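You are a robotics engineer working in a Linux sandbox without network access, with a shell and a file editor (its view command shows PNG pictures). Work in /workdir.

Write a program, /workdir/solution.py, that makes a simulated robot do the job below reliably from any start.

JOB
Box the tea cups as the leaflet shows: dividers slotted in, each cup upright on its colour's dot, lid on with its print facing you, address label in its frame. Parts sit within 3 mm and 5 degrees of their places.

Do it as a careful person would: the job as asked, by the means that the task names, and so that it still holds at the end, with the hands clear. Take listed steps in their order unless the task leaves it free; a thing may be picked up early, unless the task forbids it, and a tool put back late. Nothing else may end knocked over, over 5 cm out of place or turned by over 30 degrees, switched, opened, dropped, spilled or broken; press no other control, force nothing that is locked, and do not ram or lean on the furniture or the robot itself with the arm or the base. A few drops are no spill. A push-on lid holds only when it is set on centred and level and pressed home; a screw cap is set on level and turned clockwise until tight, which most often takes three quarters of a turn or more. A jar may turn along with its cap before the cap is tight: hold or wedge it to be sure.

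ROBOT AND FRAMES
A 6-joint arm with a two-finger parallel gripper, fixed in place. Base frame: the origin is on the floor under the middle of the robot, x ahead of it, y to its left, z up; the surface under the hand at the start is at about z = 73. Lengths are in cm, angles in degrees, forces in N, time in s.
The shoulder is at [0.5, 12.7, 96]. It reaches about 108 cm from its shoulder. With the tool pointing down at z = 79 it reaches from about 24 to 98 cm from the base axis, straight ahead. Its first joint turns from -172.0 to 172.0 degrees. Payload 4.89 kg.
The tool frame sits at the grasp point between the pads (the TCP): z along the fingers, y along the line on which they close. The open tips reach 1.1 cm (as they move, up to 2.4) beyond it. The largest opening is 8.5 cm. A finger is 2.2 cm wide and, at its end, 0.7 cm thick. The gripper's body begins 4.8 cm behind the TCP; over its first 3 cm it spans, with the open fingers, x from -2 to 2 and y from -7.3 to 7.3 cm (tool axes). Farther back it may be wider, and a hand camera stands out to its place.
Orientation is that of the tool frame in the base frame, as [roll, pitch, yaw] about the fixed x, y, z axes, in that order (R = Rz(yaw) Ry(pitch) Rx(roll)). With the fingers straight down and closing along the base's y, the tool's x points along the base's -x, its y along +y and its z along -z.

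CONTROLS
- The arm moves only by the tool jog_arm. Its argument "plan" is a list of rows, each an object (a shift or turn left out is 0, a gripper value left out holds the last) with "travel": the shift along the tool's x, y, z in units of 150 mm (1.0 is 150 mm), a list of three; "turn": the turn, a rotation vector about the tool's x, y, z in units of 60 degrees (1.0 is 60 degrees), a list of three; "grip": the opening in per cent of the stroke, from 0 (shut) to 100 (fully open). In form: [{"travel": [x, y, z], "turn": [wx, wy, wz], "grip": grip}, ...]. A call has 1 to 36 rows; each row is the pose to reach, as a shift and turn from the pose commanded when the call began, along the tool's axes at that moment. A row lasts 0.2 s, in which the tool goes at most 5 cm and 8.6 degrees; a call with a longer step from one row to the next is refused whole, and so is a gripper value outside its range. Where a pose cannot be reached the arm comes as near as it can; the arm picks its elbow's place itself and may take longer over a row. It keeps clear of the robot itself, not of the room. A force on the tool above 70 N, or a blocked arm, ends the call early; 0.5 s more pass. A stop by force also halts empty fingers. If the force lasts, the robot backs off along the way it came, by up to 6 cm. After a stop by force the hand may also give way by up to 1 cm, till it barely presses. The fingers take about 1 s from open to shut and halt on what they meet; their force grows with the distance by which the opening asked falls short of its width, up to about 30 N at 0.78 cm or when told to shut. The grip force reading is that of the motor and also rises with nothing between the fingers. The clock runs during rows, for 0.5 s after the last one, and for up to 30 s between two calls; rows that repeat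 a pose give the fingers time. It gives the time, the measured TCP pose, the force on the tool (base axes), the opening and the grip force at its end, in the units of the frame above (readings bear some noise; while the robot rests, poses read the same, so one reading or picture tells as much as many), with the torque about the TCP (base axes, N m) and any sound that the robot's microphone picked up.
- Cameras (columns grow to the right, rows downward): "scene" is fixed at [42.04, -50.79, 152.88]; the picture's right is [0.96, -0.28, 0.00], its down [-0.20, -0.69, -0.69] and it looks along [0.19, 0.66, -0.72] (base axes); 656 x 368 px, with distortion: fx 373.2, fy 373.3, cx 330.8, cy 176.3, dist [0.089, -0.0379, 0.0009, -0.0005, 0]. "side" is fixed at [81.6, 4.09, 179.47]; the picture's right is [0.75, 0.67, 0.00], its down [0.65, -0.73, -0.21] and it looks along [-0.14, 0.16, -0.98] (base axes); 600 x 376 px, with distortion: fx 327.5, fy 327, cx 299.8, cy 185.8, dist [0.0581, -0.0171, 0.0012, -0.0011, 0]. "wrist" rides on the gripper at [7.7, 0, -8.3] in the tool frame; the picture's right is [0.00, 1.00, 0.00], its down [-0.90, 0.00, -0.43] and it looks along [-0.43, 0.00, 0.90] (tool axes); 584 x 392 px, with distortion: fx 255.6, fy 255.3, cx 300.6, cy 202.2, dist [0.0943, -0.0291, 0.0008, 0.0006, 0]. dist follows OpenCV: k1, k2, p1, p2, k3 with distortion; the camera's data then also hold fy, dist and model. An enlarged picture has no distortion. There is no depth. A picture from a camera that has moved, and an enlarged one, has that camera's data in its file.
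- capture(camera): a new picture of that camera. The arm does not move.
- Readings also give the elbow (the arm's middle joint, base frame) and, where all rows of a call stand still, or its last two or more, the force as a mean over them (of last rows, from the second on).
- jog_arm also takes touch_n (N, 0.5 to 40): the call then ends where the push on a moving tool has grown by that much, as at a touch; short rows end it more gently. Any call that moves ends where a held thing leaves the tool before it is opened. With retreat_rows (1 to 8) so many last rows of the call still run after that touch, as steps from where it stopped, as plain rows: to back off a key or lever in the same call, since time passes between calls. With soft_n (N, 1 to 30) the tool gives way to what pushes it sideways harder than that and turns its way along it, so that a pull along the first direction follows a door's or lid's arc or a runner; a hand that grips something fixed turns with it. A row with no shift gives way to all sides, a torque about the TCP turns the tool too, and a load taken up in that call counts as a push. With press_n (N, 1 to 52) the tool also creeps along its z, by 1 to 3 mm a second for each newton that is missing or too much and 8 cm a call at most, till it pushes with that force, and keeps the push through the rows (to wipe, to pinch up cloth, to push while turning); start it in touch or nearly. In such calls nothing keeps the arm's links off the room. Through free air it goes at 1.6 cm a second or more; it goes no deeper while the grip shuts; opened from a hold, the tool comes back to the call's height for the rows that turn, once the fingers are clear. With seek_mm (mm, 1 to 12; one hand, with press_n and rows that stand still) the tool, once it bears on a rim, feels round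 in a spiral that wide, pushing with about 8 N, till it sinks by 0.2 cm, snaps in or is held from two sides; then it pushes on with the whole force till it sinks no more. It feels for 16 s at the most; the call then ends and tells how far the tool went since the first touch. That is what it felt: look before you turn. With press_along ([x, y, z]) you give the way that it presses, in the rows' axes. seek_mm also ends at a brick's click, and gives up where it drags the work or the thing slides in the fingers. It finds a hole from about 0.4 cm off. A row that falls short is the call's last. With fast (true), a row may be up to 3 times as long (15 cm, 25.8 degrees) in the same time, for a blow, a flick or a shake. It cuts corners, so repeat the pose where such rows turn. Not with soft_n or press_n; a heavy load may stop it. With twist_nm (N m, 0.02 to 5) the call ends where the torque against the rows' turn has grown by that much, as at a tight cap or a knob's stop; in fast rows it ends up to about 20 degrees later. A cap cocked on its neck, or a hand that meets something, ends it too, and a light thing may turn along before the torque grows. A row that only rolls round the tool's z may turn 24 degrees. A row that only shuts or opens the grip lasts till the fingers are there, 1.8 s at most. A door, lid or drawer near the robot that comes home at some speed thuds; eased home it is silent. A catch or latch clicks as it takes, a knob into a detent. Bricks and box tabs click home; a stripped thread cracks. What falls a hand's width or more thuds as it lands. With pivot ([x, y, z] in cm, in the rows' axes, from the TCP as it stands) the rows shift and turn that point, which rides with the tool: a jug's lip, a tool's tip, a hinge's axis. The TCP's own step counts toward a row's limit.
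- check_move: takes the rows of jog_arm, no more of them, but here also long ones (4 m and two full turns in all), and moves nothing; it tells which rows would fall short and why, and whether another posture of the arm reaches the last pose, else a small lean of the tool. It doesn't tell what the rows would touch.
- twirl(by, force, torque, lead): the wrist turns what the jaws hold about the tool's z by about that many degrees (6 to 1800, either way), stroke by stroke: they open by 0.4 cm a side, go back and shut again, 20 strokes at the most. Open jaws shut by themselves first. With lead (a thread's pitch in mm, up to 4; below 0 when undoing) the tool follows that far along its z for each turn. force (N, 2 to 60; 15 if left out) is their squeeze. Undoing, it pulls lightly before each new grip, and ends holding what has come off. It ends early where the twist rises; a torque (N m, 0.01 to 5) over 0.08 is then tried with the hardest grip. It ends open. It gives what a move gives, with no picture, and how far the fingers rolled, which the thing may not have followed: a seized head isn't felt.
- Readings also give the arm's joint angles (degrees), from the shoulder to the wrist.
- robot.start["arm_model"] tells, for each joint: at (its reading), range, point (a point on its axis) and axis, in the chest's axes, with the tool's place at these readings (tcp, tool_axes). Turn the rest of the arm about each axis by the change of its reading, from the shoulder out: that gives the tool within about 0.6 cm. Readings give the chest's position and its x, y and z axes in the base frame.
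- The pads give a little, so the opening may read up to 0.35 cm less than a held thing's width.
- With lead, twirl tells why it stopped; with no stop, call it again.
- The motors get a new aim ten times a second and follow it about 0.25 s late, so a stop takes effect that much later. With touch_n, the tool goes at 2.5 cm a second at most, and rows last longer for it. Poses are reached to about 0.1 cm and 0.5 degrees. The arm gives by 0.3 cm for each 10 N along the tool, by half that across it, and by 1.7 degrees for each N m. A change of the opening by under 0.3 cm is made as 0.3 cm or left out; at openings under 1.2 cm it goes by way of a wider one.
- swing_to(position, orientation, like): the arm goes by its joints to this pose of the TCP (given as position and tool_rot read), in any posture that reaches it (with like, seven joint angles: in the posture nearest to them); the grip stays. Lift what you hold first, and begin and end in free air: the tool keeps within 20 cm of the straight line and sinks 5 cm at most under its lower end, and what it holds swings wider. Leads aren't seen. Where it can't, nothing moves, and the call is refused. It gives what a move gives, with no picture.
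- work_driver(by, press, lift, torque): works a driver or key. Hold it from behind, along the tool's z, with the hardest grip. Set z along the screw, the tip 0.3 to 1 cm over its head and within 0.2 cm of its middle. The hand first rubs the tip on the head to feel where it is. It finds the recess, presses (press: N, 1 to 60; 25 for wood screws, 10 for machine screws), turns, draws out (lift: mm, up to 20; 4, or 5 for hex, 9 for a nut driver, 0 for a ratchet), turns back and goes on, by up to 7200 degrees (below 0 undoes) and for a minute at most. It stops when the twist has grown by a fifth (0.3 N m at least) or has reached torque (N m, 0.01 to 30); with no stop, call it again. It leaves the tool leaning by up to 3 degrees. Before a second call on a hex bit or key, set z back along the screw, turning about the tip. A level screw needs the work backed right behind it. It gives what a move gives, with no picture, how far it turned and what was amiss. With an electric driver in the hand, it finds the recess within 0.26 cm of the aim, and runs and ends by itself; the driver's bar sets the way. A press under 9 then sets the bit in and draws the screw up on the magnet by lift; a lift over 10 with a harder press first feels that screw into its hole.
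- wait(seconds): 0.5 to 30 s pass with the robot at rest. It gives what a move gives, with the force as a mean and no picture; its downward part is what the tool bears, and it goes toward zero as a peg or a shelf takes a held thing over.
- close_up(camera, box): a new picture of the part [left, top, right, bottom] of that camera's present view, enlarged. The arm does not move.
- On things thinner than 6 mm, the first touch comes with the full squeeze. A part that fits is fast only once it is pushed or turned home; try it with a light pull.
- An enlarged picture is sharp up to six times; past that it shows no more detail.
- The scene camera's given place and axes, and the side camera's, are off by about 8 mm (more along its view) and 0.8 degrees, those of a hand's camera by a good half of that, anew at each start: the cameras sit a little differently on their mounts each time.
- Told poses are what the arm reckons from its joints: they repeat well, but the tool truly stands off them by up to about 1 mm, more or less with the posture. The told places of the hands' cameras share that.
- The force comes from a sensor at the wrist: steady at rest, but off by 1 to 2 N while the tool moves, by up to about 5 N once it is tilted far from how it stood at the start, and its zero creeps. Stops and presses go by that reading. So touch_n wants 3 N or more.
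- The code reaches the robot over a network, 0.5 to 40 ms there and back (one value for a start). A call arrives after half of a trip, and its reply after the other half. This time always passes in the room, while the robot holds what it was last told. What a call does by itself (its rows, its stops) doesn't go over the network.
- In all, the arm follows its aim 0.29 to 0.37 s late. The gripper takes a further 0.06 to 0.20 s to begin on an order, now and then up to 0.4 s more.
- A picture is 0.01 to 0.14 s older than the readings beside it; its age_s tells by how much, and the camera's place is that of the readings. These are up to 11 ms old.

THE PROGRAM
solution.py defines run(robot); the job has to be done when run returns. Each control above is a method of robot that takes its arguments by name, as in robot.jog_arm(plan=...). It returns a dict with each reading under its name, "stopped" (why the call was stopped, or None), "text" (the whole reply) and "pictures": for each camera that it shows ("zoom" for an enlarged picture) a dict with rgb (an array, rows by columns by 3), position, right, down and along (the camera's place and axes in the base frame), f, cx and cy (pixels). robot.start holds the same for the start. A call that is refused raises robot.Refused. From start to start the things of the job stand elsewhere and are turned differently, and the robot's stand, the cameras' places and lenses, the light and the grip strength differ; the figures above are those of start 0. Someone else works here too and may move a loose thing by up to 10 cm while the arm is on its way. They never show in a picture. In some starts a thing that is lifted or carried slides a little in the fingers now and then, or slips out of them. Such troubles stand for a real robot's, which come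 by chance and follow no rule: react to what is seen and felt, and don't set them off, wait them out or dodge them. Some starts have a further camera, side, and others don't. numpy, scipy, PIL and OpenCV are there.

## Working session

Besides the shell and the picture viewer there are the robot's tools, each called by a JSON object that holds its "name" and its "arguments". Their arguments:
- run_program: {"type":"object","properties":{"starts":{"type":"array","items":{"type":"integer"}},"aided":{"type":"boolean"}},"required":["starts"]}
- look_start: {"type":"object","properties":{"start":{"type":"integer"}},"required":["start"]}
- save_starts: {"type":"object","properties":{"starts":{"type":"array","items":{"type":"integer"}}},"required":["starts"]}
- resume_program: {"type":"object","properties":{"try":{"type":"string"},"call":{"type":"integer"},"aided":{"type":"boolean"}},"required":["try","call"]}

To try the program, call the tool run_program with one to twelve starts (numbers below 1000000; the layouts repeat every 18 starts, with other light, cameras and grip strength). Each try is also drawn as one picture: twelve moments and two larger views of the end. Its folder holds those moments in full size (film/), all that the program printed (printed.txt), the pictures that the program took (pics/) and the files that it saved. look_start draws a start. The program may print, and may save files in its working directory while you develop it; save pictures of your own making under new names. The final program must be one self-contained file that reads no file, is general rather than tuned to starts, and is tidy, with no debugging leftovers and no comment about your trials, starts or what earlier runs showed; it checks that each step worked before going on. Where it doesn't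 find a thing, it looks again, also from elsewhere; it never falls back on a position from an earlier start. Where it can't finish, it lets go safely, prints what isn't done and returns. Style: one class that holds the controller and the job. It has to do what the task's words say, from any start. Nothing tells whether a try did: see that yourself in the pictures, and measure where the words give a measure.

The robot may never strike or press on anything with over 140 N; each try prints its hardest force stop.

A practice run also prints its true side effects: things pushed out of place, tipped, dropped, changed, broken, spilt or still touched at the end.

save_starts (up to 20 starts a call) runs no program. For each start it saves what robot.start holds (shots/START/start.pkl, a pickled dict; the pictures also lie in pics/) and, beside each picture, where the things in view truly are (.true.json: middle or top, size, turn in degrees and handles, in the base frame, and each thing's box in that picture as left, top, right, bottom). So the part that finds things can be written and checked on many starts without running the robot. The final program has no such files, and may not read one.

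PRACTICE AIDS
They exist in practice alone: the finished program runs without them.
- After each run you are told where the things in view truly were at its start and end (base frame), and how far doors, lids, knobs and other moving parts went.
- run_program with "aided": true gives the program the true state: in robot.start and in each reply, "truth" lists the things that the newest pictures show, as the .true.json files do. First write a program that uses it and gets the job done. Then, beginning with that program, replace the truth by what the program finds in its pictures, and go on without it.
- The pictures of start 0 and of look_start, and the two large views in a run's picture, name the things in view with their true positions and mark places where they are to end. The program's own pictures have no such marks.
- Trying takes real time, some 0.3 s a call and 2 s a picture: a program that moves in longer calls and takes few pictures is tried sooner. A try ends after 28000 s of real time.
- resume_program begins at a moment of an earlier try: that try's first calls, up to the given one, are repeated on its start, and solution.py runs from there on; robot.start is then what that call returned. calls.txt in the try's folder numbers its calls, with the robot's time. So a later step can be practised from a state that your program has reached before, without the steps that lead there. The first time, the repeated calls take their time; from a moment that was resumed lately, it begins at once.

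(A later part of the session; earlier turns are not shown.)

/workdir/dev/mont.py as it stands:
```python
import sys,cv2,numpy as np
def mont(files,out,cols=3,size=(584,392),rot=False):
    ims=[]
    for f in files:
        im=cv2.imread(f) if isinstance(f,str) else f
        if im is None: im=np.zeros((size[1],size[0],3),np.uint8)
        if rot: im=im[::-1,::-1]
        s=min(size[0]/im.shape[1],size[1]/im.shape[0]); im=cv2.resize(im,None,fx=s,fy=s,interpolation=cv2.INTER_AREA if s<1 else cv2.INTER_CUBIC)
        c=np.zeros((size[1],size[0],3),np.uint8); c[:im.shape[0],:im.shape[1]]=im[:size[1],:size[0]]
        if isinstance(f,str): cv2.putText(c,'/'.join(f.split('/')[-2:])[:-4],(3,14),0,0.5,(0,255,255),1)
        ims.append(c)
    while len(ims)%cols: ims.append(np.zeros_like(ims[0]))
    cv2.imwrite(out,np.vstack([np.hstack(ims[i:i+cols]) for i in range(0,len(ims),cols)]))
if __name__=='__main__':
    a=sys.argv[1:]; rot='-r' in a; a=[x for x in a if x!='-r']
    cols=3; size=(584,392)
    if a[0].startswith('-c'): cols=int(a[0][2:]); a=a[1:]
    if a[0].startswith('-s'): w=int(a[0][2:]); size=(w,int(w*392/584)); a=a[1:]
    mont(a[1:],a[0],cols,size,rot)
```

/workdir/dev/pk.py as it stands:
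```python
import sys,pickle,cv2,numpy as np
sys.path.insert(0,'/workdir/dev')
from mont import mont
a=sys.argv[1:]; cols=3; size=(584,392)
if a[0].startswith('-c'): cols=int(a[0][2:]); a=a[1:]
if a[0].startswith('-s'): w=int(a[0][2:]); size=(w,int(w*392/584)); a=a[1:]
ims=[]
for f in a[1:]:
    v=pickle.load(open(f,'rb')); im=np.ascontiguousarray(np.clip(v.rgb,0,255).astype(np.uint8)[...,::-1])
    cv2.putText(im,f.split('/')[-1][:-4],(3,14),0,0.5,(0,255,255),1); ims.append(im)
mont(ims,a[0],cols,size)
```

{"name": "run_program", "arguments": {"starts": [42,43,44,45,46,47,48,49,50,51,52,53]}}

```text
start 42: the program ran to its end; ended at 1237 s after 649 calls; force stops 0; side effects: none; picture: runs/038_start42/film.png
truly, at the start (base frame, cm): long divider middle [50.0, 18.0, 75.5], turned -90.0 degrees; short divider middle [62.5, -12.0, 75.5], turned -90.0 degrees; short divider middle [67.0, -12.0, 75.5], turned -90.0 degrees; short divider middle [71.5, -12.0, 75.5], turned -90.0 degrees; short divider middle [76.0, -12.0, 75.5], turned -90.0 degrees; blue tea cup middle [88.8, 37.1, 76.1], turned 34.0 degrees; green tea cup middle [79.5, 34.0, 76.1], turned 60.0 degrees; yellow tea cup middle [57.2, 29.2, 76.1], turned -167.0 degrees; red tea cup middle [67.9, 31.6, 76.1], turned 149.0 degrees; white tea cup middle [53.4, 37.4, 76.1], turned 140.0 degrees; yellow tea cup middle [81.3, 42.7, 76.1], turned 86.0 degrees; red tea cup middle [56.8, 10.6, 76.1], turned 171.0 degrees; white tea cup middle [70.9, 40.0, 76.1], turned 54.0 degrees; blue tea cup middle [63.0, 40.2, 76.1], turned 91.0 degrees; green tea cup middle [74.5, 48.2, 76.1], turned -154.0 degrees; gift box lid middle [52.2, -14.2, 77.8], turned -85.0 degrees
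truly, at the end (base frame, cm): long divider middle [67.5, 12.0, 76.2], turned -90.0 degrees; short divider middle [67.6, 4.7, 76.2], turned 0.0 degrees; short divider middle [67.6, 14.5, 76.2], turned 0.0 degrees; short divider middle [67.5, 9.6, 76.2], turned 0.0 degrees; short divider middle [67.5, 19.4, 76.2], turned 0.0 degrees; blue tea cup middle [65.1, 21.9, 77.3], turned 34.0 degrees; green tea cup middle [70.0, 2.3, 77.3], turned 61.0 degrees; yellow tea cup middle [70.0, 21.9, 77.3], turned -167.0 degrees; red tea cup middle [65.1, 7.3, 77.3], turned 149.0 degrees; white tea cup middle [69.9, 12.2, 77.3], turned 140.0 degrees; yellow tea cup middle [65.1, 12.1, 77.3], turned 86.0 degrees; red tea cup middle [70.0, 17.1, 77.3], turned 145.0 degrees; white tea cup middle [65.0, 2.4, 77.3], turned 54.0 degrees; blue tea cup middle [69.9, 7.3, 77.3], turned 91.0 degrees; green tea cup middle [65.0, 17.1, 77.3], turned -153.0 degrees; gift box lid middle [67.6, 12.1, 79.0], turned -90.0 degrees
!! slide_in #117 a divider does not go into its place
!! not home divider_is_home #152
!! slide_in #246 a divider does not go into its place
!! slide_in #318 a divider does not go into its place
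!! not home divider_is_home #323
Done: the cups are boxed, the lid is on and the label is in its frame.

start 43: the program ran to its end; ended at 903 s after 422 calls; force stops 0; side effects: none; picture: runs/038_start43/film.png
truly, at the start (base frame, cm): long divider middle [55.0, 28.0, 75.5], turned -90.0 degrees; short divider middle [67.5, -2.0, 75.5], turned -90.0 degrees; short divider middle [72.0, -2.0, 75.5], turned -90.0 degrees; short divider middle [76.5, -2.0, 75.5], turned -90.0 degrees; short divider middle [81.0, -2.0, 75.5], turned -90.0 degrees; blue tea cup middle [82.2, 56.8, 76.1], turned 22.0 degrees; green tea cup middle [60.6, 35.5, 76.1], turned 102.0 degrees; yellow tea cup middle [61.7, 43.3, 76.1], turned 162.0 degrees; red tea cup middle [55.0, 55.6, 76.1], turned 135.0 degrees; white tea cup middle [69.4, 42.1, 76.1], turned -147.0 degrees; yellow tea cup middle [76.9, 42.1, 76.1], turned 113.0 degrees; red tea cup middle [63.7, 52.0, 76.1], turned -65.0 degrees; white tea cup middle [72.9, 50.2, 76.1], turned 74.0 degrees; blue tea cup middle [73.6, 58.0, 76.1], turned -132.0 degrees; green tea cup middle [60.8, 24.9, 76.1], turned 120.0 degrees; gift box lid middle [56.9, -4.0, 77.8], turned 87.0 degrees
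truly, at the end (base frame, cm): long divider middle [72.5, 22.0, 76.2], turned -90.0 degrees; short divider middle [72.5, 14.7, 76.2], turned 0.0 degrees; short divider middle [72.5, 24.5, 76.2], turned 0.0 degrees; short divider middle [72.5, 29.4, 76.2], turned 0.0 degrees; short divider middle [72.6, 19.6, 76.2], turned 0.0 degrees; blue tea cup middle [70.1, 31.8, 77.3], turned 23.0 degrees; green tea cup middle [70.0, 26.9, 77.3], turned 102.0 degrees; yellow tea cup middle [74.9, 31.9, 77.3], turned 162.0 degrees; red tea cup middle [74.9, 26.9, 77.3], turned 135.0 degrees; white tea cup middle [74.9, 22.0, 77.3], turned -147.0 degrees; yellow tea cup middle [70.0, 22.0, 77.3], turned 113.0 degrees; red tea cup middle [69.9, 17.1, 77.3], turned -65.0 degrees; white tea cup middle [69.9, 12.3, 77.3], turned 74.0 degrees; blue tea cup middle [75.0, 17.2, 77.3], turned -131.0 degrees; green tea cup middle [74.9, 12.2, 77.3], turned 115.0 degrees; gift box lid middle [72.5, 22.1, 79.0], turned -90.0 degrees
!! lay_label #314 the label is not in the fingers
!! not home label_is_home #317
!! take_label #333 the label was not found
!! not home label_is_home #336
!! take_label #366 the label was not found
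!! not home label_is_home #369
!! take_label #385 the label was not found
!! not home label_is_home #388
!! take_label #418 the label was not found
!! not home label_is_home #421
Stopped: the label was not found. Not done: the label.

start 44: the program ran to its end; ended at 782 s after 368 calls; force stops 0; side effects: none; picture: runs/038_start44/film.png
truly, at the start (base frame, cm): long divider middle [70.0, 13.0, 75.5], turned -90.0 degrees; short divider middle [82.5, -17.0, 75.5], turned -90.0 degrees; short divider middle [87.0, -17.0, 75.5], turned -90.0 degrees; short divider middle [91.5, -17.0, 75.5], turned -90.0 degrees; short divider middle [96.0, -17.0, 75.5], turned -90.0 degrees; blue tea cup middle [85.4, 33.8, 76.1], turned 24.0 degrees; green tea cup middle [65.7, 5.8, 76.1], turned -103.0 degrees; yellow tea cup middle [65.6, 14.8, 76.1], turned 118.0 degrees; red tea cup middle [79.1, 25.9, 76.1], turned 165.0 degrees; white tea cup middle [86.4, 25.3, 76.1], turned -60.0 degrees; yellow tea cup middle [93.6, 41.5, 76.1], turned -62.0 degrees; red tea cup middle [62.7, 26.4, 76.1], turned 30.0 degrees; white tea cup middle [69.6, 43.2, 76.1], turned 160.0 degrees; blue tea cup middle [77.2, 11.3, 76.1], turned 107.0 degrees; green tea cup middle [77.8, 36.5, 76.1], turned 42.0 degrees; gift box lid middle [69.5, -15.5, 77.8], turned 98.0 degrees
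truly, at the end (base frame, cm): long divider middle [87.5, 7.0, 76.2], turned -90.0 degrees; short divider middle [87.5, 9.4, 76.2], turned 0.0 degrees; short divider middle [87.5, 4.5, 76.2], turned 0.0 degrees; short divider middle [87.5, -0.3, 76.2], turned 0.0 degrees; short divider middle [87.4, 14.3, 76.2], turned 0.0 degrees; blue tea cup middle [85.0, 16.9, 77.3], turned 25.0 degrees; green tea cup middle [89.9, -2.8, 77.3], turned -103.0 degrees; yellow tea cup middle [89.9, 16.9, 77.3], turned 118.0 degrees; red tea cup middle [85.1, 2.1, 77.3], turned 165.0 degrees; white tea cup middle [85.0, -2.8, 77.3], turned -45.0 degrees; yellow tea cup middle [85.1, 7.0, 77.3], turned -62.0 degrees; red tea cup middle [89.9, 11.9, 77.3], turned 29.0 degrees; white tea cup middle [90.0, 7.0, 77.3], turned 162.0 degrees; blue tea cup middle [90.0, 2.1, 77.3], turned 78.0 degrees; green tea cup middle [85.0, 11.9, 77.3], turned 43.0 degrees; gift box lid middle [87.6, 7.0, 79.0], turned -90.0 degrees
Done: the cups are boxed, the lid is on and the label is in its frame.

start 45: the program ran to its end; ended at 934 s after 464 calls; force stops 0; side effects: none; picture: runs/038_start45/film.png
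truly, at the start (base frame, cm): long divider middle [55.0, 23.0, 75.5], turned -90.0 degrees; short divider middle [67.5, -7.0, 75.5], turned -90.0 degrees; short divider middle [72.0, -7.0, 75.5], turned -90.0 degrees; short divider middle [76.5, -7.0, 75.5], turned -90.0 degrees; short divider middle [81.0, -7.0, 75.5], turned -90.0 degrees; blue tea cup middle [60.3, 38.1, 76.1], turned -29.0 degrees; green tea cup middle [70.0, 45.4, 76.1], turned -101.0 degrees; yellow tea cup middle [50.2, 51.5, 76.1], turned -130.0 degrees; red tea cup middle [48.7, 42.9, 76.1], turned 105.0 degrees; white tea cup middle [78.1, 48.8, 76.1], turned 99.0 degrees; yellow tea cup middle [78.4, 39.1, 76.1], turned 132.0 degrees; red tea cup middle [64.3, 55.9, 76.1], turned 40.0 degrees; white tea cup middle [94.4, 47.0, 76.1], turned 145.0 degrees; blue tea cup middle [61.7, 29.0, 76.1], turned -38.0 degrees; green tea cup middle [62.8, 47.1, 76.1], turned 101.0 degrees; gift box lid middle [56.1, -6.4, 77.8], turned -94.0 degrees
truly, at the end (base frame, cm): long divider middle [72.5, 17.0, 76.2], turned -90.0 degrees; short divider middle [72.5, 14.5, 76.2], turned 0.0 degrees; short divider middle [72.5, 24.4, 76.2], turned 0.0 degrees; short divider middle [72.5, 9.7, 76.2], turned 0.0 degrees; short divider middle [72.5, 19.5, 76.2], turned 0.0 degrees; blue tea cup middle [70.0, 26.8, 77.3], turned -29.0 degrees; green tea cup middle [70.1, 21.9, 77.3], turned -101.0 degrees; yellow tea cup middle [74.9, 26.8, 77.3], turned -130.0 degrees; red tea cup middle [75.0, 21.9, 77.3], turned 105.0 degrees; white tea cup middle [75.0, 17.0, 77.3], turned 99.0 degrees; yellow tea cup middle [70.1, 17.0, 77.3], turned 133.0 degrees; red tea cup middle [70.0, 12.1, 77.3], turned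 40.0 degrees; white tea cup middle [70.1, 7.2, 77.3], turned 145.0 degrees; blue tea cup middle [75.0, 12.2, 77.3], turned -58.0 degrees; green tea cup middle [74.9, 7.3, 77.3], turned 101.0 degrees; gift box lid middle [72.6, 17.0, 79.0], turned -90.0 degrees
!! slide_in #115 a divider does not go into its place
!! not home divider_is_home #145
Done: the cups are boxed, the lid is on and the label is in its frame.

start 46: the program ran to its end; ended at 873 s after 413 calls; force stops 0; side effects: none; picture: runs/038_start46/film.png
truly, at the start (base frame, cm): long divider middle [65.0, 23.0, 75.5], turned -90.0 degrees; short divider middle [77.5, -7.0, 75.5], turned -90.0 degrees; short divider middle [82.0, -7.0, 75.5], turned -90.0 degrees; short divider middle [86.5, -7.0, 75.5], turned -90.0 degrees; short divider middle [91.0, -7.0, 75.5], turned -90.0 degrees; blue tea cup middle [75.0, 36.6, 76.1], turned 3.0 degrees; green tea cup middle [78.9, 51.7, 76.1], turned -76.0 degrees; yellow tea cup middle [89.8, 54.7, 76.1], turned -44.0 degrees; red tea cup middle [71.8, 43.2, 76.1], turned 30.0 degrees; white tea cup middle [93.4, 35.5, 76.1], turned -35.0 degrees; yellow tea cup middle [94.9, 28.7, 76.1], turned -84.0 degrees; red tea cup middle [70.1, 22.6, 76.1], turned 65.0 degrees; white tea cup middle [68.6, 52.4, 76.1], turned 38.0 degrees; blue tea cup middle [98.5, 48.9, 76.1], turned 117.0 degrees; green tea cup middle [59.4, 32.4, 76.1], turned 119.0 degrees; gift box lid middle [65.2, -8.3, 77.8], turned -93.0 degrees
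truly, at the end (base frame, cm): long divider middle [82.4, 17.0, 76.2], turned -90.0 degrees; short divider middle [82.4, 24.4, 76.2], turned 0.0 degrees; short divider middle [82.4, 19.5, 76.2], turned 0.0 degrees; short divider middle [82.4, 9.7, 76.2], turned 0.0 degrees; short divider middle [82.4, 14.5, 76.2], turned 0.0 degrees; blue tea cup middle [84.9, 12.1, 77.3], turned 2.0 degrees; green tea cup middle [80.0, 21.9, 77.3], turned -77.0 degrees; yellow tea cup middle [80.0, 17.1, 77.3], turned -44.0 degrees; red tea cup middle [80.1, 12.1, 77.3], turned 29.0 degrees; white tea cup middle [80.0, 7.2, 77.3], turned -35.0 degrees; yellow tea cup middle [84.9, 26.9, 77.3], turned -83.0 degrees; red tea cup middle [84.9, 21.9, 77.3], turned 48.0 degrees; white tea cup middle [84.8, 17.0, 77.3], turned 38.0 degrees; blue tea cup middle [80.0, 26.8, 77.3], turned 117.0 degrees; green tea cup middle [85.0, 7.3, 77.3], turned 119.0 degrees; gift box lid middle [82.5, 17.1, 79.0], turned -90.0 degrees
!! take_cup #167 a red cup is not where it was seen
!! not home cup_is_home #171
Done: the cups are boxed, the lid is on and the label is in its frame.

start 47: the program ran to its end; ended at 834 s after 385 calls; force stops 0; side effects: none; picture: runs/038_start47/film.png
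truly, at the start (base frame, cm): long divider middle [60.0, 23.0, 75.5], turned -90.0 degrees; short divider middle [72.5, -7.0, 75.5], turned -90.0 degrees; short divider middle [77.0, -7.0, 75.5], turned -90.0 degrees; short divider middle [81.5, -7.0, 75.5], turned -90.0 degrees; short divider middle [86.0, -7.0, 75.5], turned -90.0 degrees; blue tea cup middle [64.9, 7.8, 76.1], turned -27.0 degrees; green tea cup middle [83.6, 46.3, 76.1], turned 2.0 degrees; yellow tea cup middle [67.8, 35.2, 76.1], turned 77.0 degrees; red tea cup middle [55.5, 47.1, 76.1], turned 136.0 degrees; white tea cup middle [76.1, 45.2, 76.1], turned -57.0 degrees; yellow tea cup middle [66.3, 16.4, 76.1], turned -81.0 degrees; red tea cup middle [53.8, 35.2, 76.1], turned 107.0 degrees; white tea cup middle [78.0, 37.4, 76.1], turned -6.0 degrees; blue tea cup middle [97.4, 41.1, 76.1], turned -98.0 degrees; green tea cup middle [65.1, 24.2, 76.1], turned 112.0 degrees; gift box lid middle [60.7, -10.8, 77.8], turned -94.0 degrees
truly, at the end (base frame, cm): long divider middle [77.5, 17.0, 76.2], turned -90.0 degrees; short divider middle [77.5, 24.3, 76.2], turned 0.0 degrees; short divider middle [77.5, 19.4, 76.2], turned 0.0 degrees; short divider middle [77.5, 9.6, 76.2], turned 0.0 degrees; short divider middle [77.5, 14.5, 76.2], turned 0.0 degrees; blue tea cup middle [80.0, 12.1, 77.3], turned -32.0 degrees; green tea cup middle [75.1, 21.9, 77.3], turned 2.0 degrees; yellow tea cup middle [75.1, 17.0, 77.3], turned 95.0 degrees; red tea cup middle [75.0, 12.0, 77.3], turned 135.0 degrees; white tea cup middle [75.0, 7.2, 77.3], turned -57.0 degrees; yellow tea cup middle [79.9, 26.8, 77.3], turned -91.0 degrees; red tea cup middle [79.9, 21.8, 77.3], turned 107.0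 degrees; white tea cup middle [79.9, 17.0, 77.3], turned -7.0 degrees; blue tea cup middle [75.1, 26.7, 77.3], turned -98.0 degrees; green tea cup middle [80.0, 7.1, 77.3], turned 111.0 degrees; gift box lid middle [77.5, 17.0, 79.0], turned -90.0 degrees
!! slot_divider #93 a divider slipped out of the fingers
!! not home divider_is_home #96
!! take_cup #245 a yellow cup is not where it was seen
!! not home cup_is_home #249
Done: the cups are boxed, the lid is on and the label is in its frame.

start 48: the program ran to its end; ended at 843 s after 405 calls; force stops 0; side effects: none; picture: runs/038_start48/film.png
truly, at the start (base frame, cm): long divider middle [70.0, 28.0, 75.5], turned -90.0 degrees; short divider middle [82.5, -2.0, 75.5], turned -90.0 degrees; short divider middle [87.0, -2.0, 75.5], turned -90.0 degrees; short divider middle [91.5, -2.0, 75.5], turned -90.0 degrees; short divider middle [96.0, -2.0, 75.5], turned -90.0 degrees; blue tea cup middle [76.9, 20.2, 76.1], turned -165.0 degrees; green tea cup middle [76.2, 51.7, 76.1], turned 70.0 degrees; yellow tea cup middle [63.0, 55.9, 76.1], turned 158.0 degrees; red tea cup middle [62.8, 43.3, 76.1], turned -25.0 degrees; white tea cup middle [65.5, 33.1, 76.1], turned 45.0 degrees; yellow tea cup middle [89.7, 42.5, 76.1], turned 167.0 degrees; red tea cup middle [70.5, 58.5, 76.1], turned 92.0 degrees; white tea cup middle [78.1, 59.5, 76.1], turned 177.0 degrees; blue tea cup middle [90.5, 57.2, 76.1], turned 50.0 degrees; green tea cup middle [69.8, 52.3, 76.1], turned 7.0 degrees; gift box lid middle [72.1, 0.2, 77.8], turned -94.0 degrees
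truly, at the end (base frame, cm): long divider middle [87.5, 22.1, 76.2], turned -90.0 degrees; short divider middle [87.5, 24.5, 76.2], turned 0.0 degrees; short divider middle [87.5, 14.7, 76.2], turned 0.0 degrees; short divider middle [87.6, 19.6, 76.2], turned 0.0 degrees; short divider middle [87.5, 29.4, 76.2], turned 0.0 degrees; blue tea cup middle [89.9, 17.2, 77.3], turned 171.0 degrees; green tea cup middle [85.0, 27.0, 77.3], turned 69.0 degrees; yellow tea cup middle [89.9, 32.0, 77.3], turned 153.0 degrees; red tea cup middle [89.9, 27.0, 77.3], turned -25.0 degrees; white tea cup middle [89.9, 22.1, 77.3], turned 45.0 degrees; yellow tea cup middle [85.0, 22.1, 77.3], turned 167.0 degrees; red tea cup middle [85.1, 17.2, 77.3], turned 94.0 degrees; white tea cup middle [85.1, 12.2, 77.3], turned 177.0 degrees; blue tea cup middle [85.0, 31.9, 77.3], turned 50.0 degrees; green tea cup middle [90.0, 12.4, 77.3], turned 9.0 degrees; gift box lid middle [87.6, 22.1, 79.0], turned -90.0 degrees
!! take_cup #146 a green cup is not where it was seen
!! not home cup_is_home #150
Done: the cups are boxed, the lid is on and the label is in its frame.

start 49: the program ran to its end; ended at 986 s after 497 calls; force stops 0; side effects: none; picture: runs/038_start49/film.png
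truly, at the start (base frame, cm): long divider middle [60.0, 33.0, 75.5], turned -90.0 degrees; short divider middle [72.5, 3.0, 75.5], turned -90.0 degrees; short divider middle [77.0, 3.0, 75.5], turned -90.0 degrees; short divider middle [81.5, 3.0, 75.5], turned -90.0 degrees; short divider middle [86.0, 3.0, 75.5], turned -90.0 degrees; blue tea cup middle [53.0, 35.6, 76.1], turned 82.0 degrees; green tea cup middle [62.9, 53.8, 76.1], turned 4.0 degrees; yellow tea cup middle [63.3, 65.1, 76.1], turned -143.0 degrees; red tea cup middle [66.7, 23.3, 76.1], turned -90.0 degrees; white tea cup middle [90.3, 57.6, 76.1], turned 87.0 degrees; yellow tea cup middle [66.4, 34.2, 76.1], turned 175.0 degrees; red tea cup middle [72.8, 54.0, 76.1], turned 115.0 degrees; white tea cup middle [64.5, 45.8, 76.1], turned 158.0 degrees; blue tea cup middle [83.5, 51.4, 76.1], turned -178.0 degrees; green tea cup middle [55.6, 50.4, 76.1], turned 129.0 degrees; gift box lid middle [62.0, 0.9, 77.8], turned -82.0 degrees
truly, at the end (base frame, cm): long divider middle [77.4, 27.0, 76.2], turned -90.0 degrees; short divider middle [77.4, 29.5, 76.2], turned -180.0 degrees; short divider middle [77.4, 34.4, 76.2], turned -180.0 degrees; short divider middle [77.4, 19.7, 76.2], turned -180.0 degrees; short divider middle [77.5, 24.6, 76.2], turned -180.0 degrees; blue tea cup middle [80.0, 22.2, 77.3], turned 81.0 degrees; green tea cup middle [75.2, 32.0, 77.3], turned 4.0 degrees; yellow tea cup middle [75.1, 27.1, 77.3], turned -143.0 degrees; red tea cup middle [79.9, 32.0, 77.3], turned -110.0 degrees; white tea cup middle [75.0, 17.3, 77.3], turned 147.0 degrees; yellow tea cup middle [79.9, 36.8, 77.3], turned -170.0 degrees; red tea cup middle [75.0, 22.2, 77.3],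 turned 115.0 degrees; white tea cup middle [80.0, 27.0, 77.3], turned 159.0 degrees; blue tea cup middle [75.1, 36.9, 77.3], turned -178.0 degrees; green tea cup middle [80.0, 17.3, 77.3], turned 130.0 degrees; gift box lid middle [77.5, 27.1, 79.0], turned -90.0 degrees
!! slide_in #393 the lid does not go into its place
!! not home lid_is_home #404
Done: the cups are boxed, the lid is on and the label is in its frame.

start 50: the program ran to its end; ended at 1196 s after 597 calls; force stops 0; side effects: none; picture: runs/038_start50/film.png
truly, at the start (base frame, cm): long divider middle [65.0, 28.0, 75.5], turned -90.0 degrees; short divider middle [77.5, -2.0, 75.5], turned -90.0 degrees; short divider middle [82.0, -2.0, 75.5], turned -90.0 degrees; short divider middle [86.5, -2.0, 75.5], turned -90.0 degrees; short divider middle [91.0, -2.0, 75.5], turned -90.0 degrees; blue tea cup middle [82.9, 59.6, 76.1], turned 71.0 degrees; green tea cup middle [92.9, 51.8, 76.1], turned 72.0 degrees; yellow tea cup middle [60.2, 58.3, 76.1], turned 29.0 degrees; red tea cup middle [69.8, 42.7, 76.1], turned -111.0 degrees; white tea cup middle [59.8, 48.8, 76.1], turned 95.0 degrees; yellow tea cup middle [85.9, 43.6, 76.1], turned -96.0 degrees; red tea cup middle [57.4, 33.2, 76.1], turned -65.0 degrees; white tea cup middle [69.8, 53.0, 76.1], turned 10.0 degrees; blue tea cup middle [81.5, 50.3, 76.1], turned 78.0 degrees; green tea cup middle [77.2, 39.3, 76.1], turned 17.0 degrees; gift box lid middle [63.2, -5.1, 77.8], turned -88.0 degrees
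truly, at the end (base frame, cm): long divider middle [82.5, 22.0, 76.2], turned -90.0 degrees; short divider middle [82.4, 19.6, 76.2], turned 0.0 degrees; short divider middle [82.5, 24.5, 76.2], turned 0.0 degrees; short divider middle [82.5, 14.7, 76.2], turned 0.0 degrees; short divider middle [82.5, 29.4, 76.2], turned 0.0 degrees; blue tea cup middle [80.0, 31.9, 77.3], turned 71.0 degrees; green tea cup middle [80.0, 26.9, 77.3], turned 72.0 degrees; yellow tea cup middle [85.0, 31.9, 77.3], turned 28.0 degrees; red tea cup middle [80.0, 17.1, 77.3], turned -111.0 degrees; white tea cup middle [85.0, 22.0, 77.3], turned 96.0 degrees; yellow tea cup middle [80.0, 22.1, 77.3], turned -96.0 degrees; red tea cup middle [85.0, 27.0, 77.3], turned -64.0 degrees; white tea cup middle [80.1, 12.2, 77.3], turned 10.0 degrees; blue tea cup middle [84.9, 17.1, 77.3], turned 78.0 degrees; green tea cup middle [85.0, 12.2, 77.3], turned 42.0 degrees; gift box lid middle [82.5, 22.1, 79.0], turned -90.0 degrees
!! slide_in #388 the lid does not go into its place
!! not home lid_is_home #399
!! lay_label #489 the label is not in the fingers
!! not home label_is_home #492
!! take_label #508 the label was not found
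!! not home label_is_home #511
!! take_label #541 the label was not found
!! not home label_is_home #544
!! take_label #560 the label was not found
!! not home label_is_home #563
!! take_label #593 the label was not found
!! not home label_is_home #596
Stopped: the label was not found. Not done: the label.

start 51: the program ran to its end; ended at 935 s after 455 calls; force stops 0; side effects: none; picture: runs/038_start51/film.png
truly, at the start (base frame, cm): long divider middle [65.0, 23.0, 75.5], turned -90.0 degrees; short divider middle [77.5, -7.0, 75.5], turned -90.0 degrees; short divider middle [82.0, -7.0, 75.5], turned -90.0 degrees; short divider middle [86.5, -7.0, 75.5], turned -90.0 degrees; short divider middle [91.0, -7.0, 75.5], turned -90.0 degrees; blue tea cup middle [70.2, 29.7, 76.1], turned -113.0 degrees; green tea cup middle [71.9, 14.8, 76.1], turned 52.0 degrees; yellow tea cup middle [101.7, 45.4, 76.1], turned -54.0 degrees; red tea cup middle [63.3, 53.0, 76.1], turned 28.0 degrees; white tea cup middle [77.6, 36.8, 76.1], turned 147.0 degrees; yellow tea cup middle [94.7, 48.5, 76.1], turned 105.0 degrees; red tea cup middle [88.2, 44.0, 76.1], turned 175.0 degrees; white tea cup middle [59.3, 36.0, 76.1], turned 154.0 degrees; blue tea cup middle [76.9, 46.0, 76.1], turned -98.0 degrees; green tea cup middle [57.6, 29.0, 76.1], turned 110.0 degrees; gift box lid middle [65.2, -6.8, 77.8], turned -95.0 degrees
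truly, at the end (base frame, cm): long divider middle [82.5, 17.0, 76.2], turned -90.0 degrees; short divider middle [82.5, 19.4, 76.2], turned 0.0 degrees; short divider middle [82.4, 24.3, 76.2], turned 0.0 degrees; short divider middle [82.4, 9.6, 76.2], turned 0.0 degrees; short divider middle [82.5, 14.5, 76.2], turned 0.0 degrees; blue tea cup middle [85.0, 12.1, 77.3], turned -114.0 degrees; green tea cup middle [80.0, 21.9, 77.3], turned 27.0 degrees; yellow tea cup middle [80.1, 16.9, 77.3], turned -56.0 degrees; red tea cup middle [84.8, 21.9, 77.3], turned 27.0 degrees; white tea cup middle [80.0, 7.2, 77.3], turned 143.0 degrees; yellow tea cup middle [84.9, 26.8, 77.3], turned 107.0 degrees; red tea cup middle [80.0, 12.0, 77.3], turned 145.0 degrees; white tea cup middle [85.0, 17.0, 77.3], turned 155.0 degrees; blue tea cup middle [80.0, 26.8, 77.3], turned -98.0 degrees; green tea cup middle [84.9, 7.1, 77.3], turned 111.0 degrees; gift box lid middle [82.6, 17.0, 79.0], turned -90.0 degrees
!! take_cup #176 a red cup is not where it was seen
!! not home cup_is_home #180
!! put_cup #205 a yellow cup slipped out of the fingers
!! not home cup_is_home #209
!! put_cup #274 a white cup slipped out of the fingers
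!! not home cup_is_home #278
Done: the cups are boxed, the lid is on and the label is in its frame.

start 52: the program ran to its end; ended at 704 s after 333 calls; force stops 0; side effects: none; picture: runs/038_start52/film.png
truly, at the start (base frame, cm): long divider middle [55.0, 18.0, 75.5], turned -90.0 degrees; short divider middle [67.5, -12.0, 75.5], turned -90.0 degrees; short divider middle [72.0, -12.0, 75.5], turned -90.0 degrees; short divider middle [76.5, -12.0, 75.5], turned -90.0 degrees; short divider middle [81.0, -12.0, 75.5], turned -90.0 degrees; blue tea cup middle [64.7, 34.8, 76.1], turned -91.0 degrees; green tea cup middle [59.9, 5.3, 76.1], turned -115.0 degrees; yellow tea cup middle [49.7, 21.6, 76.1], turned -68.0 degrees; red tea cup middle [52.1, 44.9, 76.1], turned -6.0 degrees; white tea cup middle [75.4, 33.4, 76.1], turned 39.0 degrees; yellow tea cup middle [62.5, 12.4, 76.1], turned -80.0 degrees; red tea cup middle [59.8, 44.2, 76.1], turned 36.0 degrees; white tea cup middle [68.4, 47.1, 76.1], turned -57.0 degrees; blue tea cup middle [86.0, 43.2, 76.1], turned 22.0 degrees; green tea cup middle [54.5, 34.9, 76.1], turned -70.0 degrees; gift box lid middle [54.0, -16.0, 77.8], turned -96.0 degrees
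truly, at the end (base frame, cm): long divider middle [72.5, 12.0, 76.2], turned -90.0 degrees; short divider middle [72.4, 14.5, 76.2], turned 0.0 degrees; short divider middle [72.5, 4.7, 76.2], turned 0.0 degrees; short divider middle [72.4, 19.4, 76.2], turned 0.0 degrees; short divider middle [72.4, 9.6, 76.2], turned 0.0 degrees; blue tea cup middle [74.9, 7.2, 77.3], turned -91.0 degrees; green tea cup middle [74.9, 2.2, 77.3], turned -115.0 degrees; yellow tea cup middle [75.0, 21.8, 77.3], turned -67.0 degrees; red tea cup middle [75.0, 16.9, 77.3], turned -7.0 degrees; white tea cup middle [75.0, 12.1, 77.3], turned 39.0 degrees; yellow tea cup middle [70.0, 12.1, 77.3], turned -115.0 degrees; red tea cup middle [70.0, 7.2, 77.3], turned 36.0 degrees; white tea cup middle [70.0, 2.3, 77.3], turned -56.0 degrees; blue tea cup middle [70.0, 21.9, 77.3], turned 23.0 degrees; green tea cup middle [70.0, 17.0, 77.3], turned -71.0 degrees; gift box lid middle [72.4, 12.1, 79.0], turned -90.0 degrees
Done: the cups are boxed, the lid is on and the label is in its frame.

start 53: the program ran to its end; ended at 823 s after 393 calls; force stops 0; side effects: none; picture: runs/038_start53/film.png
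truly, at the start (base frame, cm): long divider middle [65.0, 18.0, 75.5], turned -90.0 degrees; short divider middle [77.5, -12.0, 75.5], turned -90.0 degrees; short divider middle [82.0, -12.0, 75.5], turned -90.0 degrees; short divider middle [86.5, -12.0, 75.5], turned -90.0 degrees; short divider middle [91.0, -12.0, 75.5], turned -90.0 degrees; blue tea cup middle [65.7, 40.7, 76.1], turned 31.0 degrees; green tea cup middle [63.3, 51.4, 76.1], turned 47.0 degrees; yellow tea cup middle [73.1, 46.3, 76.1], turned -59.0 degrees; red tea cup middle [59.4, 31.0, 76.1], turned -175.0 degrees; white tea cup middle [59.8, 9.4, 76.1], turned -35.0 degrees; yellow tea cup middle [71.8, 16.4, 76.1], turned 156.0 degrees; red tea cup middle [80.3, 34.0, 76.1], turned -4.0 degrees; white tea cup middle [71.8, 33.5, 76.1], turned 132.0 degrees; blue tea cup middle [85.0, 42.2, 76.1], turned -60.0 degrees; green tea cup middle [91.7, 31.5, 76.1], turned -25.0 degrees; gift box lid middle [63.8, -11.8, 77.8], turned -96.0 degrees
truly, at the end (base frame, cm): long divider middle [82.6, 12.1, 76.2], turned -90.0 degrees; short divider middle [82.5, 19.4, 76.2], turned 0.0 degrees; short divider middle [82.5, 9.7, 76.2], turned 0.0 degrees; short divider middle [82.5, 4.8, 76.2], turned 0.0 degrees; short divider middle [82.5, 14.5, 76.2], turned 0.0 degrees; blue tea cup middle [84.9, 7.1, 77.3], turned 30.0 degrees; green tea cup middle [85.0, 2.3, 77.3], turned 47.0 degrees; yellow tea cup middle [80.0, 12.1, 77.3], turned -58.0 degrees; red tea cup middle [85.0, 17.0, 77.3], turned -175.0 degrees; white tea cup middle [84.9, 12.1, 77.3], turned -35.0 degrees; yellow tea cup middle [85.0, 21.9, 77.3], turned 131.0 degrees; red tea cup middle [80.0, 7.2, 77.3], turned -4.0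 degrees; white tea cup middle [80.0, 2.2, 77.3], turned 132.0 degrees; blue tea cup middle [80.0, 21.9, 77.3], turned -60.0 degrees; green tea cup middle [80.0, 17.0, 77.3], turned -25.0 degrees; gift box lid middle [82.6, 12.2, 79.0], turned -90.0 degrees
!! take_label #306 the label was not found
!! not home label_is_home #309
!! take_label #325 the label was not found
!! not home label_is_home #328
Done: the cups are boxed, the lid is on and the label is in its frame.
```

```bash
cd /workdir && cat > dev/si.py <<'E'
import re,glob,sys
for f in sorted(glob.glob('/workdir/runs/%s*/log.txt'%sys.argv[1])):
    out=[];cur=None;kind=''
    for l in open(f):
        if l.startswith('> slot_divider'): kind='L' if '25.00' in l else 's'
        if l.startswith('> close_lid'): kind='lid'
        if l.startswith('> pack_cup'): kind='cup'
        if l.startswith('> stand_clear'): kind='back'
        if l.startswith('> slide_in'): cur=[]; out.append((kind,cur))
        elif l.startswith('< lower') and cur is not None: cur.append('%.1f'%float(l.split()[2]))
        elif l.startswith(('> ','!!')) and not l.startswith('> lower'): cur=None
    print(f.split('/')[3][4:],' | '.join(k+' '+','.join(c) for k,c in out))
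E
python3 dev/si.py 038; for r in 43 50; do awk '/> stick_label/{n++} n==1' runs/038_start$r/log.txt | cut -c1-200 | head -24; done
```

```text
start42 L 3.2,3.0,3.0,2.9,2.8,2.6,2.1,1.9,2.1,2.0,2.3,2.0,2.1,2.5,2.3 | back 2.4,2.4,2.4,1.3,1.3,1.1 | L 4.1,3.8,3.9,3.6,3.3,3.9,4.6,5.1,3.1,3.1,3.7,3.0,3.1,2.8,2.6 | back 1.5,1.4,1.8,1.5,1.4,1.4,1.4,1.4,1.8,1.4,1.8,2.5,2.5,2.4,1.3 | L 3.9,0.0 | s 0.1 | s 0.0 | s 0.1 | s 0.1 | lid 0.3,3.5
start43 L -0.0 | s 0.1 | s 0.0 | s 0.0 | s 3.9,0.1 | lid 0.2,3.5
start44 L 0.0 | s 3.9,4.0,4.0,4.0,0.0 | s 0.1 | s 0.0 | s 0.1 | lid 4.3,4.3,0.4,3.4
start45 L 3.4,3.2,2.0,1.9,1.9,2.0,1.9,1.9,1.9,1.9,2.1,2.0,1.9,2.5,1.9 | back 1.4,1.4,1.4,1.3,1.1 | L 0.0 | s 0.1 | s 0.0 | s 0.0 | s 0.1 | lid 0.2,3.5
start46 L 0.0 | s 0.1 | s 0.1 | s 0.1 | s 0.0 | lid 4.2,0.3,3.5
start47 L 0.1 | s 1.8 | s -0.0 | s 0.1 | s 0.5 | lid 0.2,3.5
start48 L 0.1 | s 4.0,4.0,1.9 | s 3.8,4.0,3.8,0.0 | s 1.8 | s 0.1 | lid 0.2,3.5
start49 L 0.1 | s 4.0,4.1,4.0,4.0,4.0,0.0 | s -0.0 | s 0.1 | s 0.0 | lid 4.2,4.3,4.3,4.3,4.3,4.2,4.3,4.1,4.2,4.3,4.3,4.2,4.3,4.3,4.3 | back 0.1 | lid 4.2,0.3,3.5
start50 L 3.6,3.7,4.3,0.2 | s 0.0 | s 0.1 | s 0.0 | s 0.1 | lid 4.2,4.2,4.3,4.2,4.2,4.3,4.2,4.1,4.3,4.3,4.2,4.2,4.3,4.3,4.2 | back 0.1 | lid 0.2,3.5
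start51 L 0.1 | s 4.0,-0.0 | s 4.0,-0.0 | s 0.1 | s 0.1 | lid 0.3,3.5
start52 L 0.1 | s -0.0 | s -0.0 | s 0.1 | s 0.1 | lid 4.2,0.3,3.5
start53 L 0.0 | s 0.1 | s 4.0,0.1 | s -0.0 | s 0.0 | lid 4.3,4.3,0.2,3.5
> stick_label #304
> take_label #304
    #305 t 653.6 16  [80.06, -13.35, 83.09] [180.0, -19.8, 179.9] F [0.6, 1.0, 0.6] M [-0.13, 0.06, 0.07] o 8.53 0.0 
  look take_label #306
  = fit_level {place=[76.01, -13.22, 76.49] yaw=-0.06 share=1.00}
  = fit_label {place=[76.01, -13.22, 76.49] yaw=-0.06 share=1.00}
    #307 t 659.1 22  [70.24, -13.22, 80.95] [-134.8, 0.0, -90.2] F [-0.7, -1.2, 0.6] M [0.14, -0.03, 0.13] o 5.03 0.1 
    #308 t 660.9 6  [72.4, -13.18, 78.85] [-134.9, 0.0, -90.2] F [-0.9, -1.4, 0.6] M [0.14, -0.05, 0.15] o 5.03 0.1 
    #309 t 663.2 3  [72.55, -13.21, 79.17] [-134.1, -0.1, -90.0] F [0.57, -0.59, 3.54] M [-0.03, -0.43, -0.08] o 0.07 35.6 
    #310 t 665.2 7  [72.39, -13.22, 83.89] [-134.9, 0.0, -90.2] F [-0.7, -0.9, -0.2] M [0.11, -0.12, 0.09] o 0.03 34.5 
> lay_label 4 #310
    #311 t 669.7 19  [72.43, 13.78, 89.14] [-152.1, 0.0, 179.9] F [0.0, 0.8, 1.4] M [-0.02, 0.0, 0.03] o 0.03 34.3 
    #312 t 673.4 15  [72.5, 16.34, 84.78] [-151.9, 0.1, 180.0] F [0.1, -0.2, 4.9] M [-0.04, -0.08, 0.08] o 0.03 33.9 
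  look lay_label #313
> label_miss view {place=[72.5, 13.53, 81.07] yaw=-90.04} [1] #313
  = fit_level {place=[72.69, 13.47, 81.07] yaw=-89.98 share=0.00}
  = fit_level {place=[72.55, 12.72, 81.07] yaw=-89.99 share=1.00}
  = fit_label {place=[72.55, 12.72, 81.07] yaw=-89.99 share=1.00}
    #314 t 677.1 15  [72.43, 13.81, 88.48] [-152.1, 0.0, 179.9] F [-0.2, 1.1, 1.5] M [-0.04, -0.03, 0.01] o 0.03 34.7 
!! lay_label the label is not in the fingers
!! stick_label the label is not in the fingers
> stand_clear #314
    #315 t 678.1 2  [72.45, 13.81, 88.94] [-152.1, 0.0, 179.9] F [-0.1, 1.0, 1.0] M [-0.07, -0.01, 0.01] o 0.03 34.8 
> label_is_home #315
> stick_label #446
> take_label #446
    #447 t 887.7 16  [88.96, -13.26, 83.19] [180.0, -15.0, 180.0] F [0.5, 0.2, -0.2] M [-0.08, 0.04, 0.01] o 8.5 0.1 
  look take_label #448
  = fit_level {place=[86.0, -13.2, 76.43] yaw=-0.04 share=1.00}
  = fit_label {place=[86.0, -13.2, 76.43] yaw=-0.04 share=1.00}
    #449 t 893.1 22  [80.2, -13.18, 80.84] [-134.9, -0.1, -90.1] F [1.5, -0.5, 1.4] M [0.12, 0.44, 0.11] o 4.99 0.1 
    #450 t 894.9 6  [82.31, -13.16, 78.74] [-134.9, 0.0, -90.1] F [0.7, 0.6, 1.2] M [-0.01, 0.34, -0.01] o 4.99 0.1 
    #451 t 897.0 3  [82.4, -13.15, 78.98] [-134.3, 0.0, -90.1] F [1.22, 0.27, 3.12] M [0.13, 0.08, -0.05] o 0.12 19.9 
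    #452 t 899.0 7  [82.33, -13.19, 83.79] [-134.9, 0.0, -90.1] F [1.1, -0.2, -0.6] M [0.08, 0.19, 0.07] o 0.04 18.3 
> lay_label 4 #452
    #453 t 903.4 19  [82.55, 13.77, 89.08] [-151.9, -0.1, 180.0] F [-0.4, -0.6, 0.2] M [0.07, -0.02, 0.04] o 0.04 18.7 
    #454 t 907.1 15  [82.55, 16.45, 84.63] [-151.8, -0.1, 179.9] F [-1.6, -1.1, 2.0] M [0.05, -0.04, 0.03] o 0.04 18.3 
  look lay_label #455
> label_miss view {place=[82.49, 13.54, 81.01] yaw=-90.00} [1] #455
  = fit_level {place=[82.43, 13.67, 81.01] yaw=-89.74 share=1.00}
  = fit_level {place=[82.47, 13.15, 81.01] yaw=-89.82 share=1.00}
  = fit_label {place=[82.47, 13.15, 81.01] yaw=-89.82 share=1.00}
< label_miss [[0.04, -0.52, 0.0] -0.08]
    #456 t 910.8 15  [82.51, 13.77, 88.44] [-152.0, -0.1, 179.9] F [-0.6, -1.0, -0.9] M [0.14, -0.03, 0.0] o 0.04 19.0 
    #457 t 914.4 15  [82.49, 16.77, 84.59] [-151.6, -0.1, -180.0] F [-0.7, -5.0, 1.5] M [0.0, -0.08, 0.06] o 0.04 18.6 
  look lay_label #458
> label_miss view {place=[82.49, 13.54, 81.01] yaw=-90.00} [1] #458
  = fit_level {place=[82.39, 13.73, 81.01] yaw=-89.84 share=1.00}
```

```bash
cd /workdir && python3 dev/pk.py -c3 -s584 v/m.png $(ls runs/038_start43/v*take_label.pkl | head -1) $(ls runs/038_start43/v*lay_label.pkl | head -1) $(ls runs/038_start43/v*take_label.pkl | sed -n 2p) $(ls runs/038_start50/v*take_label.pkl | head -1) $(ls runs/038_start50/v*lay_label.pkl | head -1) $(ls runs/038_start53/v*take_label.pkl | head -1); ls runs/038_start{43,50,53}/v*label*; grep -A4 "look take_label" runs/038_start53/log.txt | cut -c1-150
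```

```text
runs/038_start43/v306_take_label.pkl
runs/038_start43/v313_lay_label.pkl
runs/038_start43/v317_label_on_lid.pkl
runs/038_start43/v336_label_on_lid.pkl
runs/038_start43/v369_label_on_lid.pkl
runs/038_start43/v388_label_on_lid.pkl
runs/038_start43/v421_label_on_lid.pkl
runs/038_start50/v448_take_label.pkl
runs/038_start50/v455_lay_label.pkl
runs/038_start50/v458_lay_label.pkl
runs/038_start50/v461_lay_label.pkl
runs/038_start50/v464_lay_label.pkl
runs/038_start50/v467_lay_label.pkl
runs/038_start50/v470_lay_label.pkl
runs/038_start50/v473_lay_label.pkl
runs/038_start50/v476_lay_label.pkl
runs/038_start50/v484_label_on_lid.pkl
runs/038_start50/v488_lay_label.pkl
runs/038_start50/v492_label_on_lid.pkl
runs/038_start50/v511_label_on_lid.pkl
runs/038_start50/v544_label_on_lid.pkl
runs/038_start50/v563_label_on_lid.pkl
runs/038_start50/v596_label_on_lid.pkl
runs/038_start53/v309_label_on_lid.pkl
runs/038_start53/v328_label_on_lid.pkl
runs/038_start53/v360_take_label.pkl
runs/038_start53/v367_lay_label.pkl
runs/038_start53/v370_lay_label.pkl
runs/038_start53/v376_label_on_lid.pkl
runs/038_start53/v378_label_on_lid.pkl
runs/038_start53/v392_label_on_lid.pkl
  look take_label #360
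  = fit_level {place=[86.05, -23.18, 76.49] yaw=-0.04 share=1.00}
  = fit_label {place=[86.05, -23.18, 76.49] yaw=-0.04 share=1.00}
    #361 t 750.7 22  [80.38, -23.17, 81.04] [-135.1, -0.2, -90.1] F [1.6, 2.0, 0.8] M [-0.24, 0.23, -0.26] o 5.06 0.0 
    #362 t 752.5 6  [82.42, -23.16, 78.91] [-135.1, -0.2, -90.1] F [1.3, 1.8, 0.6] M [-0.22, 0.19, -0.25] o 5.06 0.1 
```

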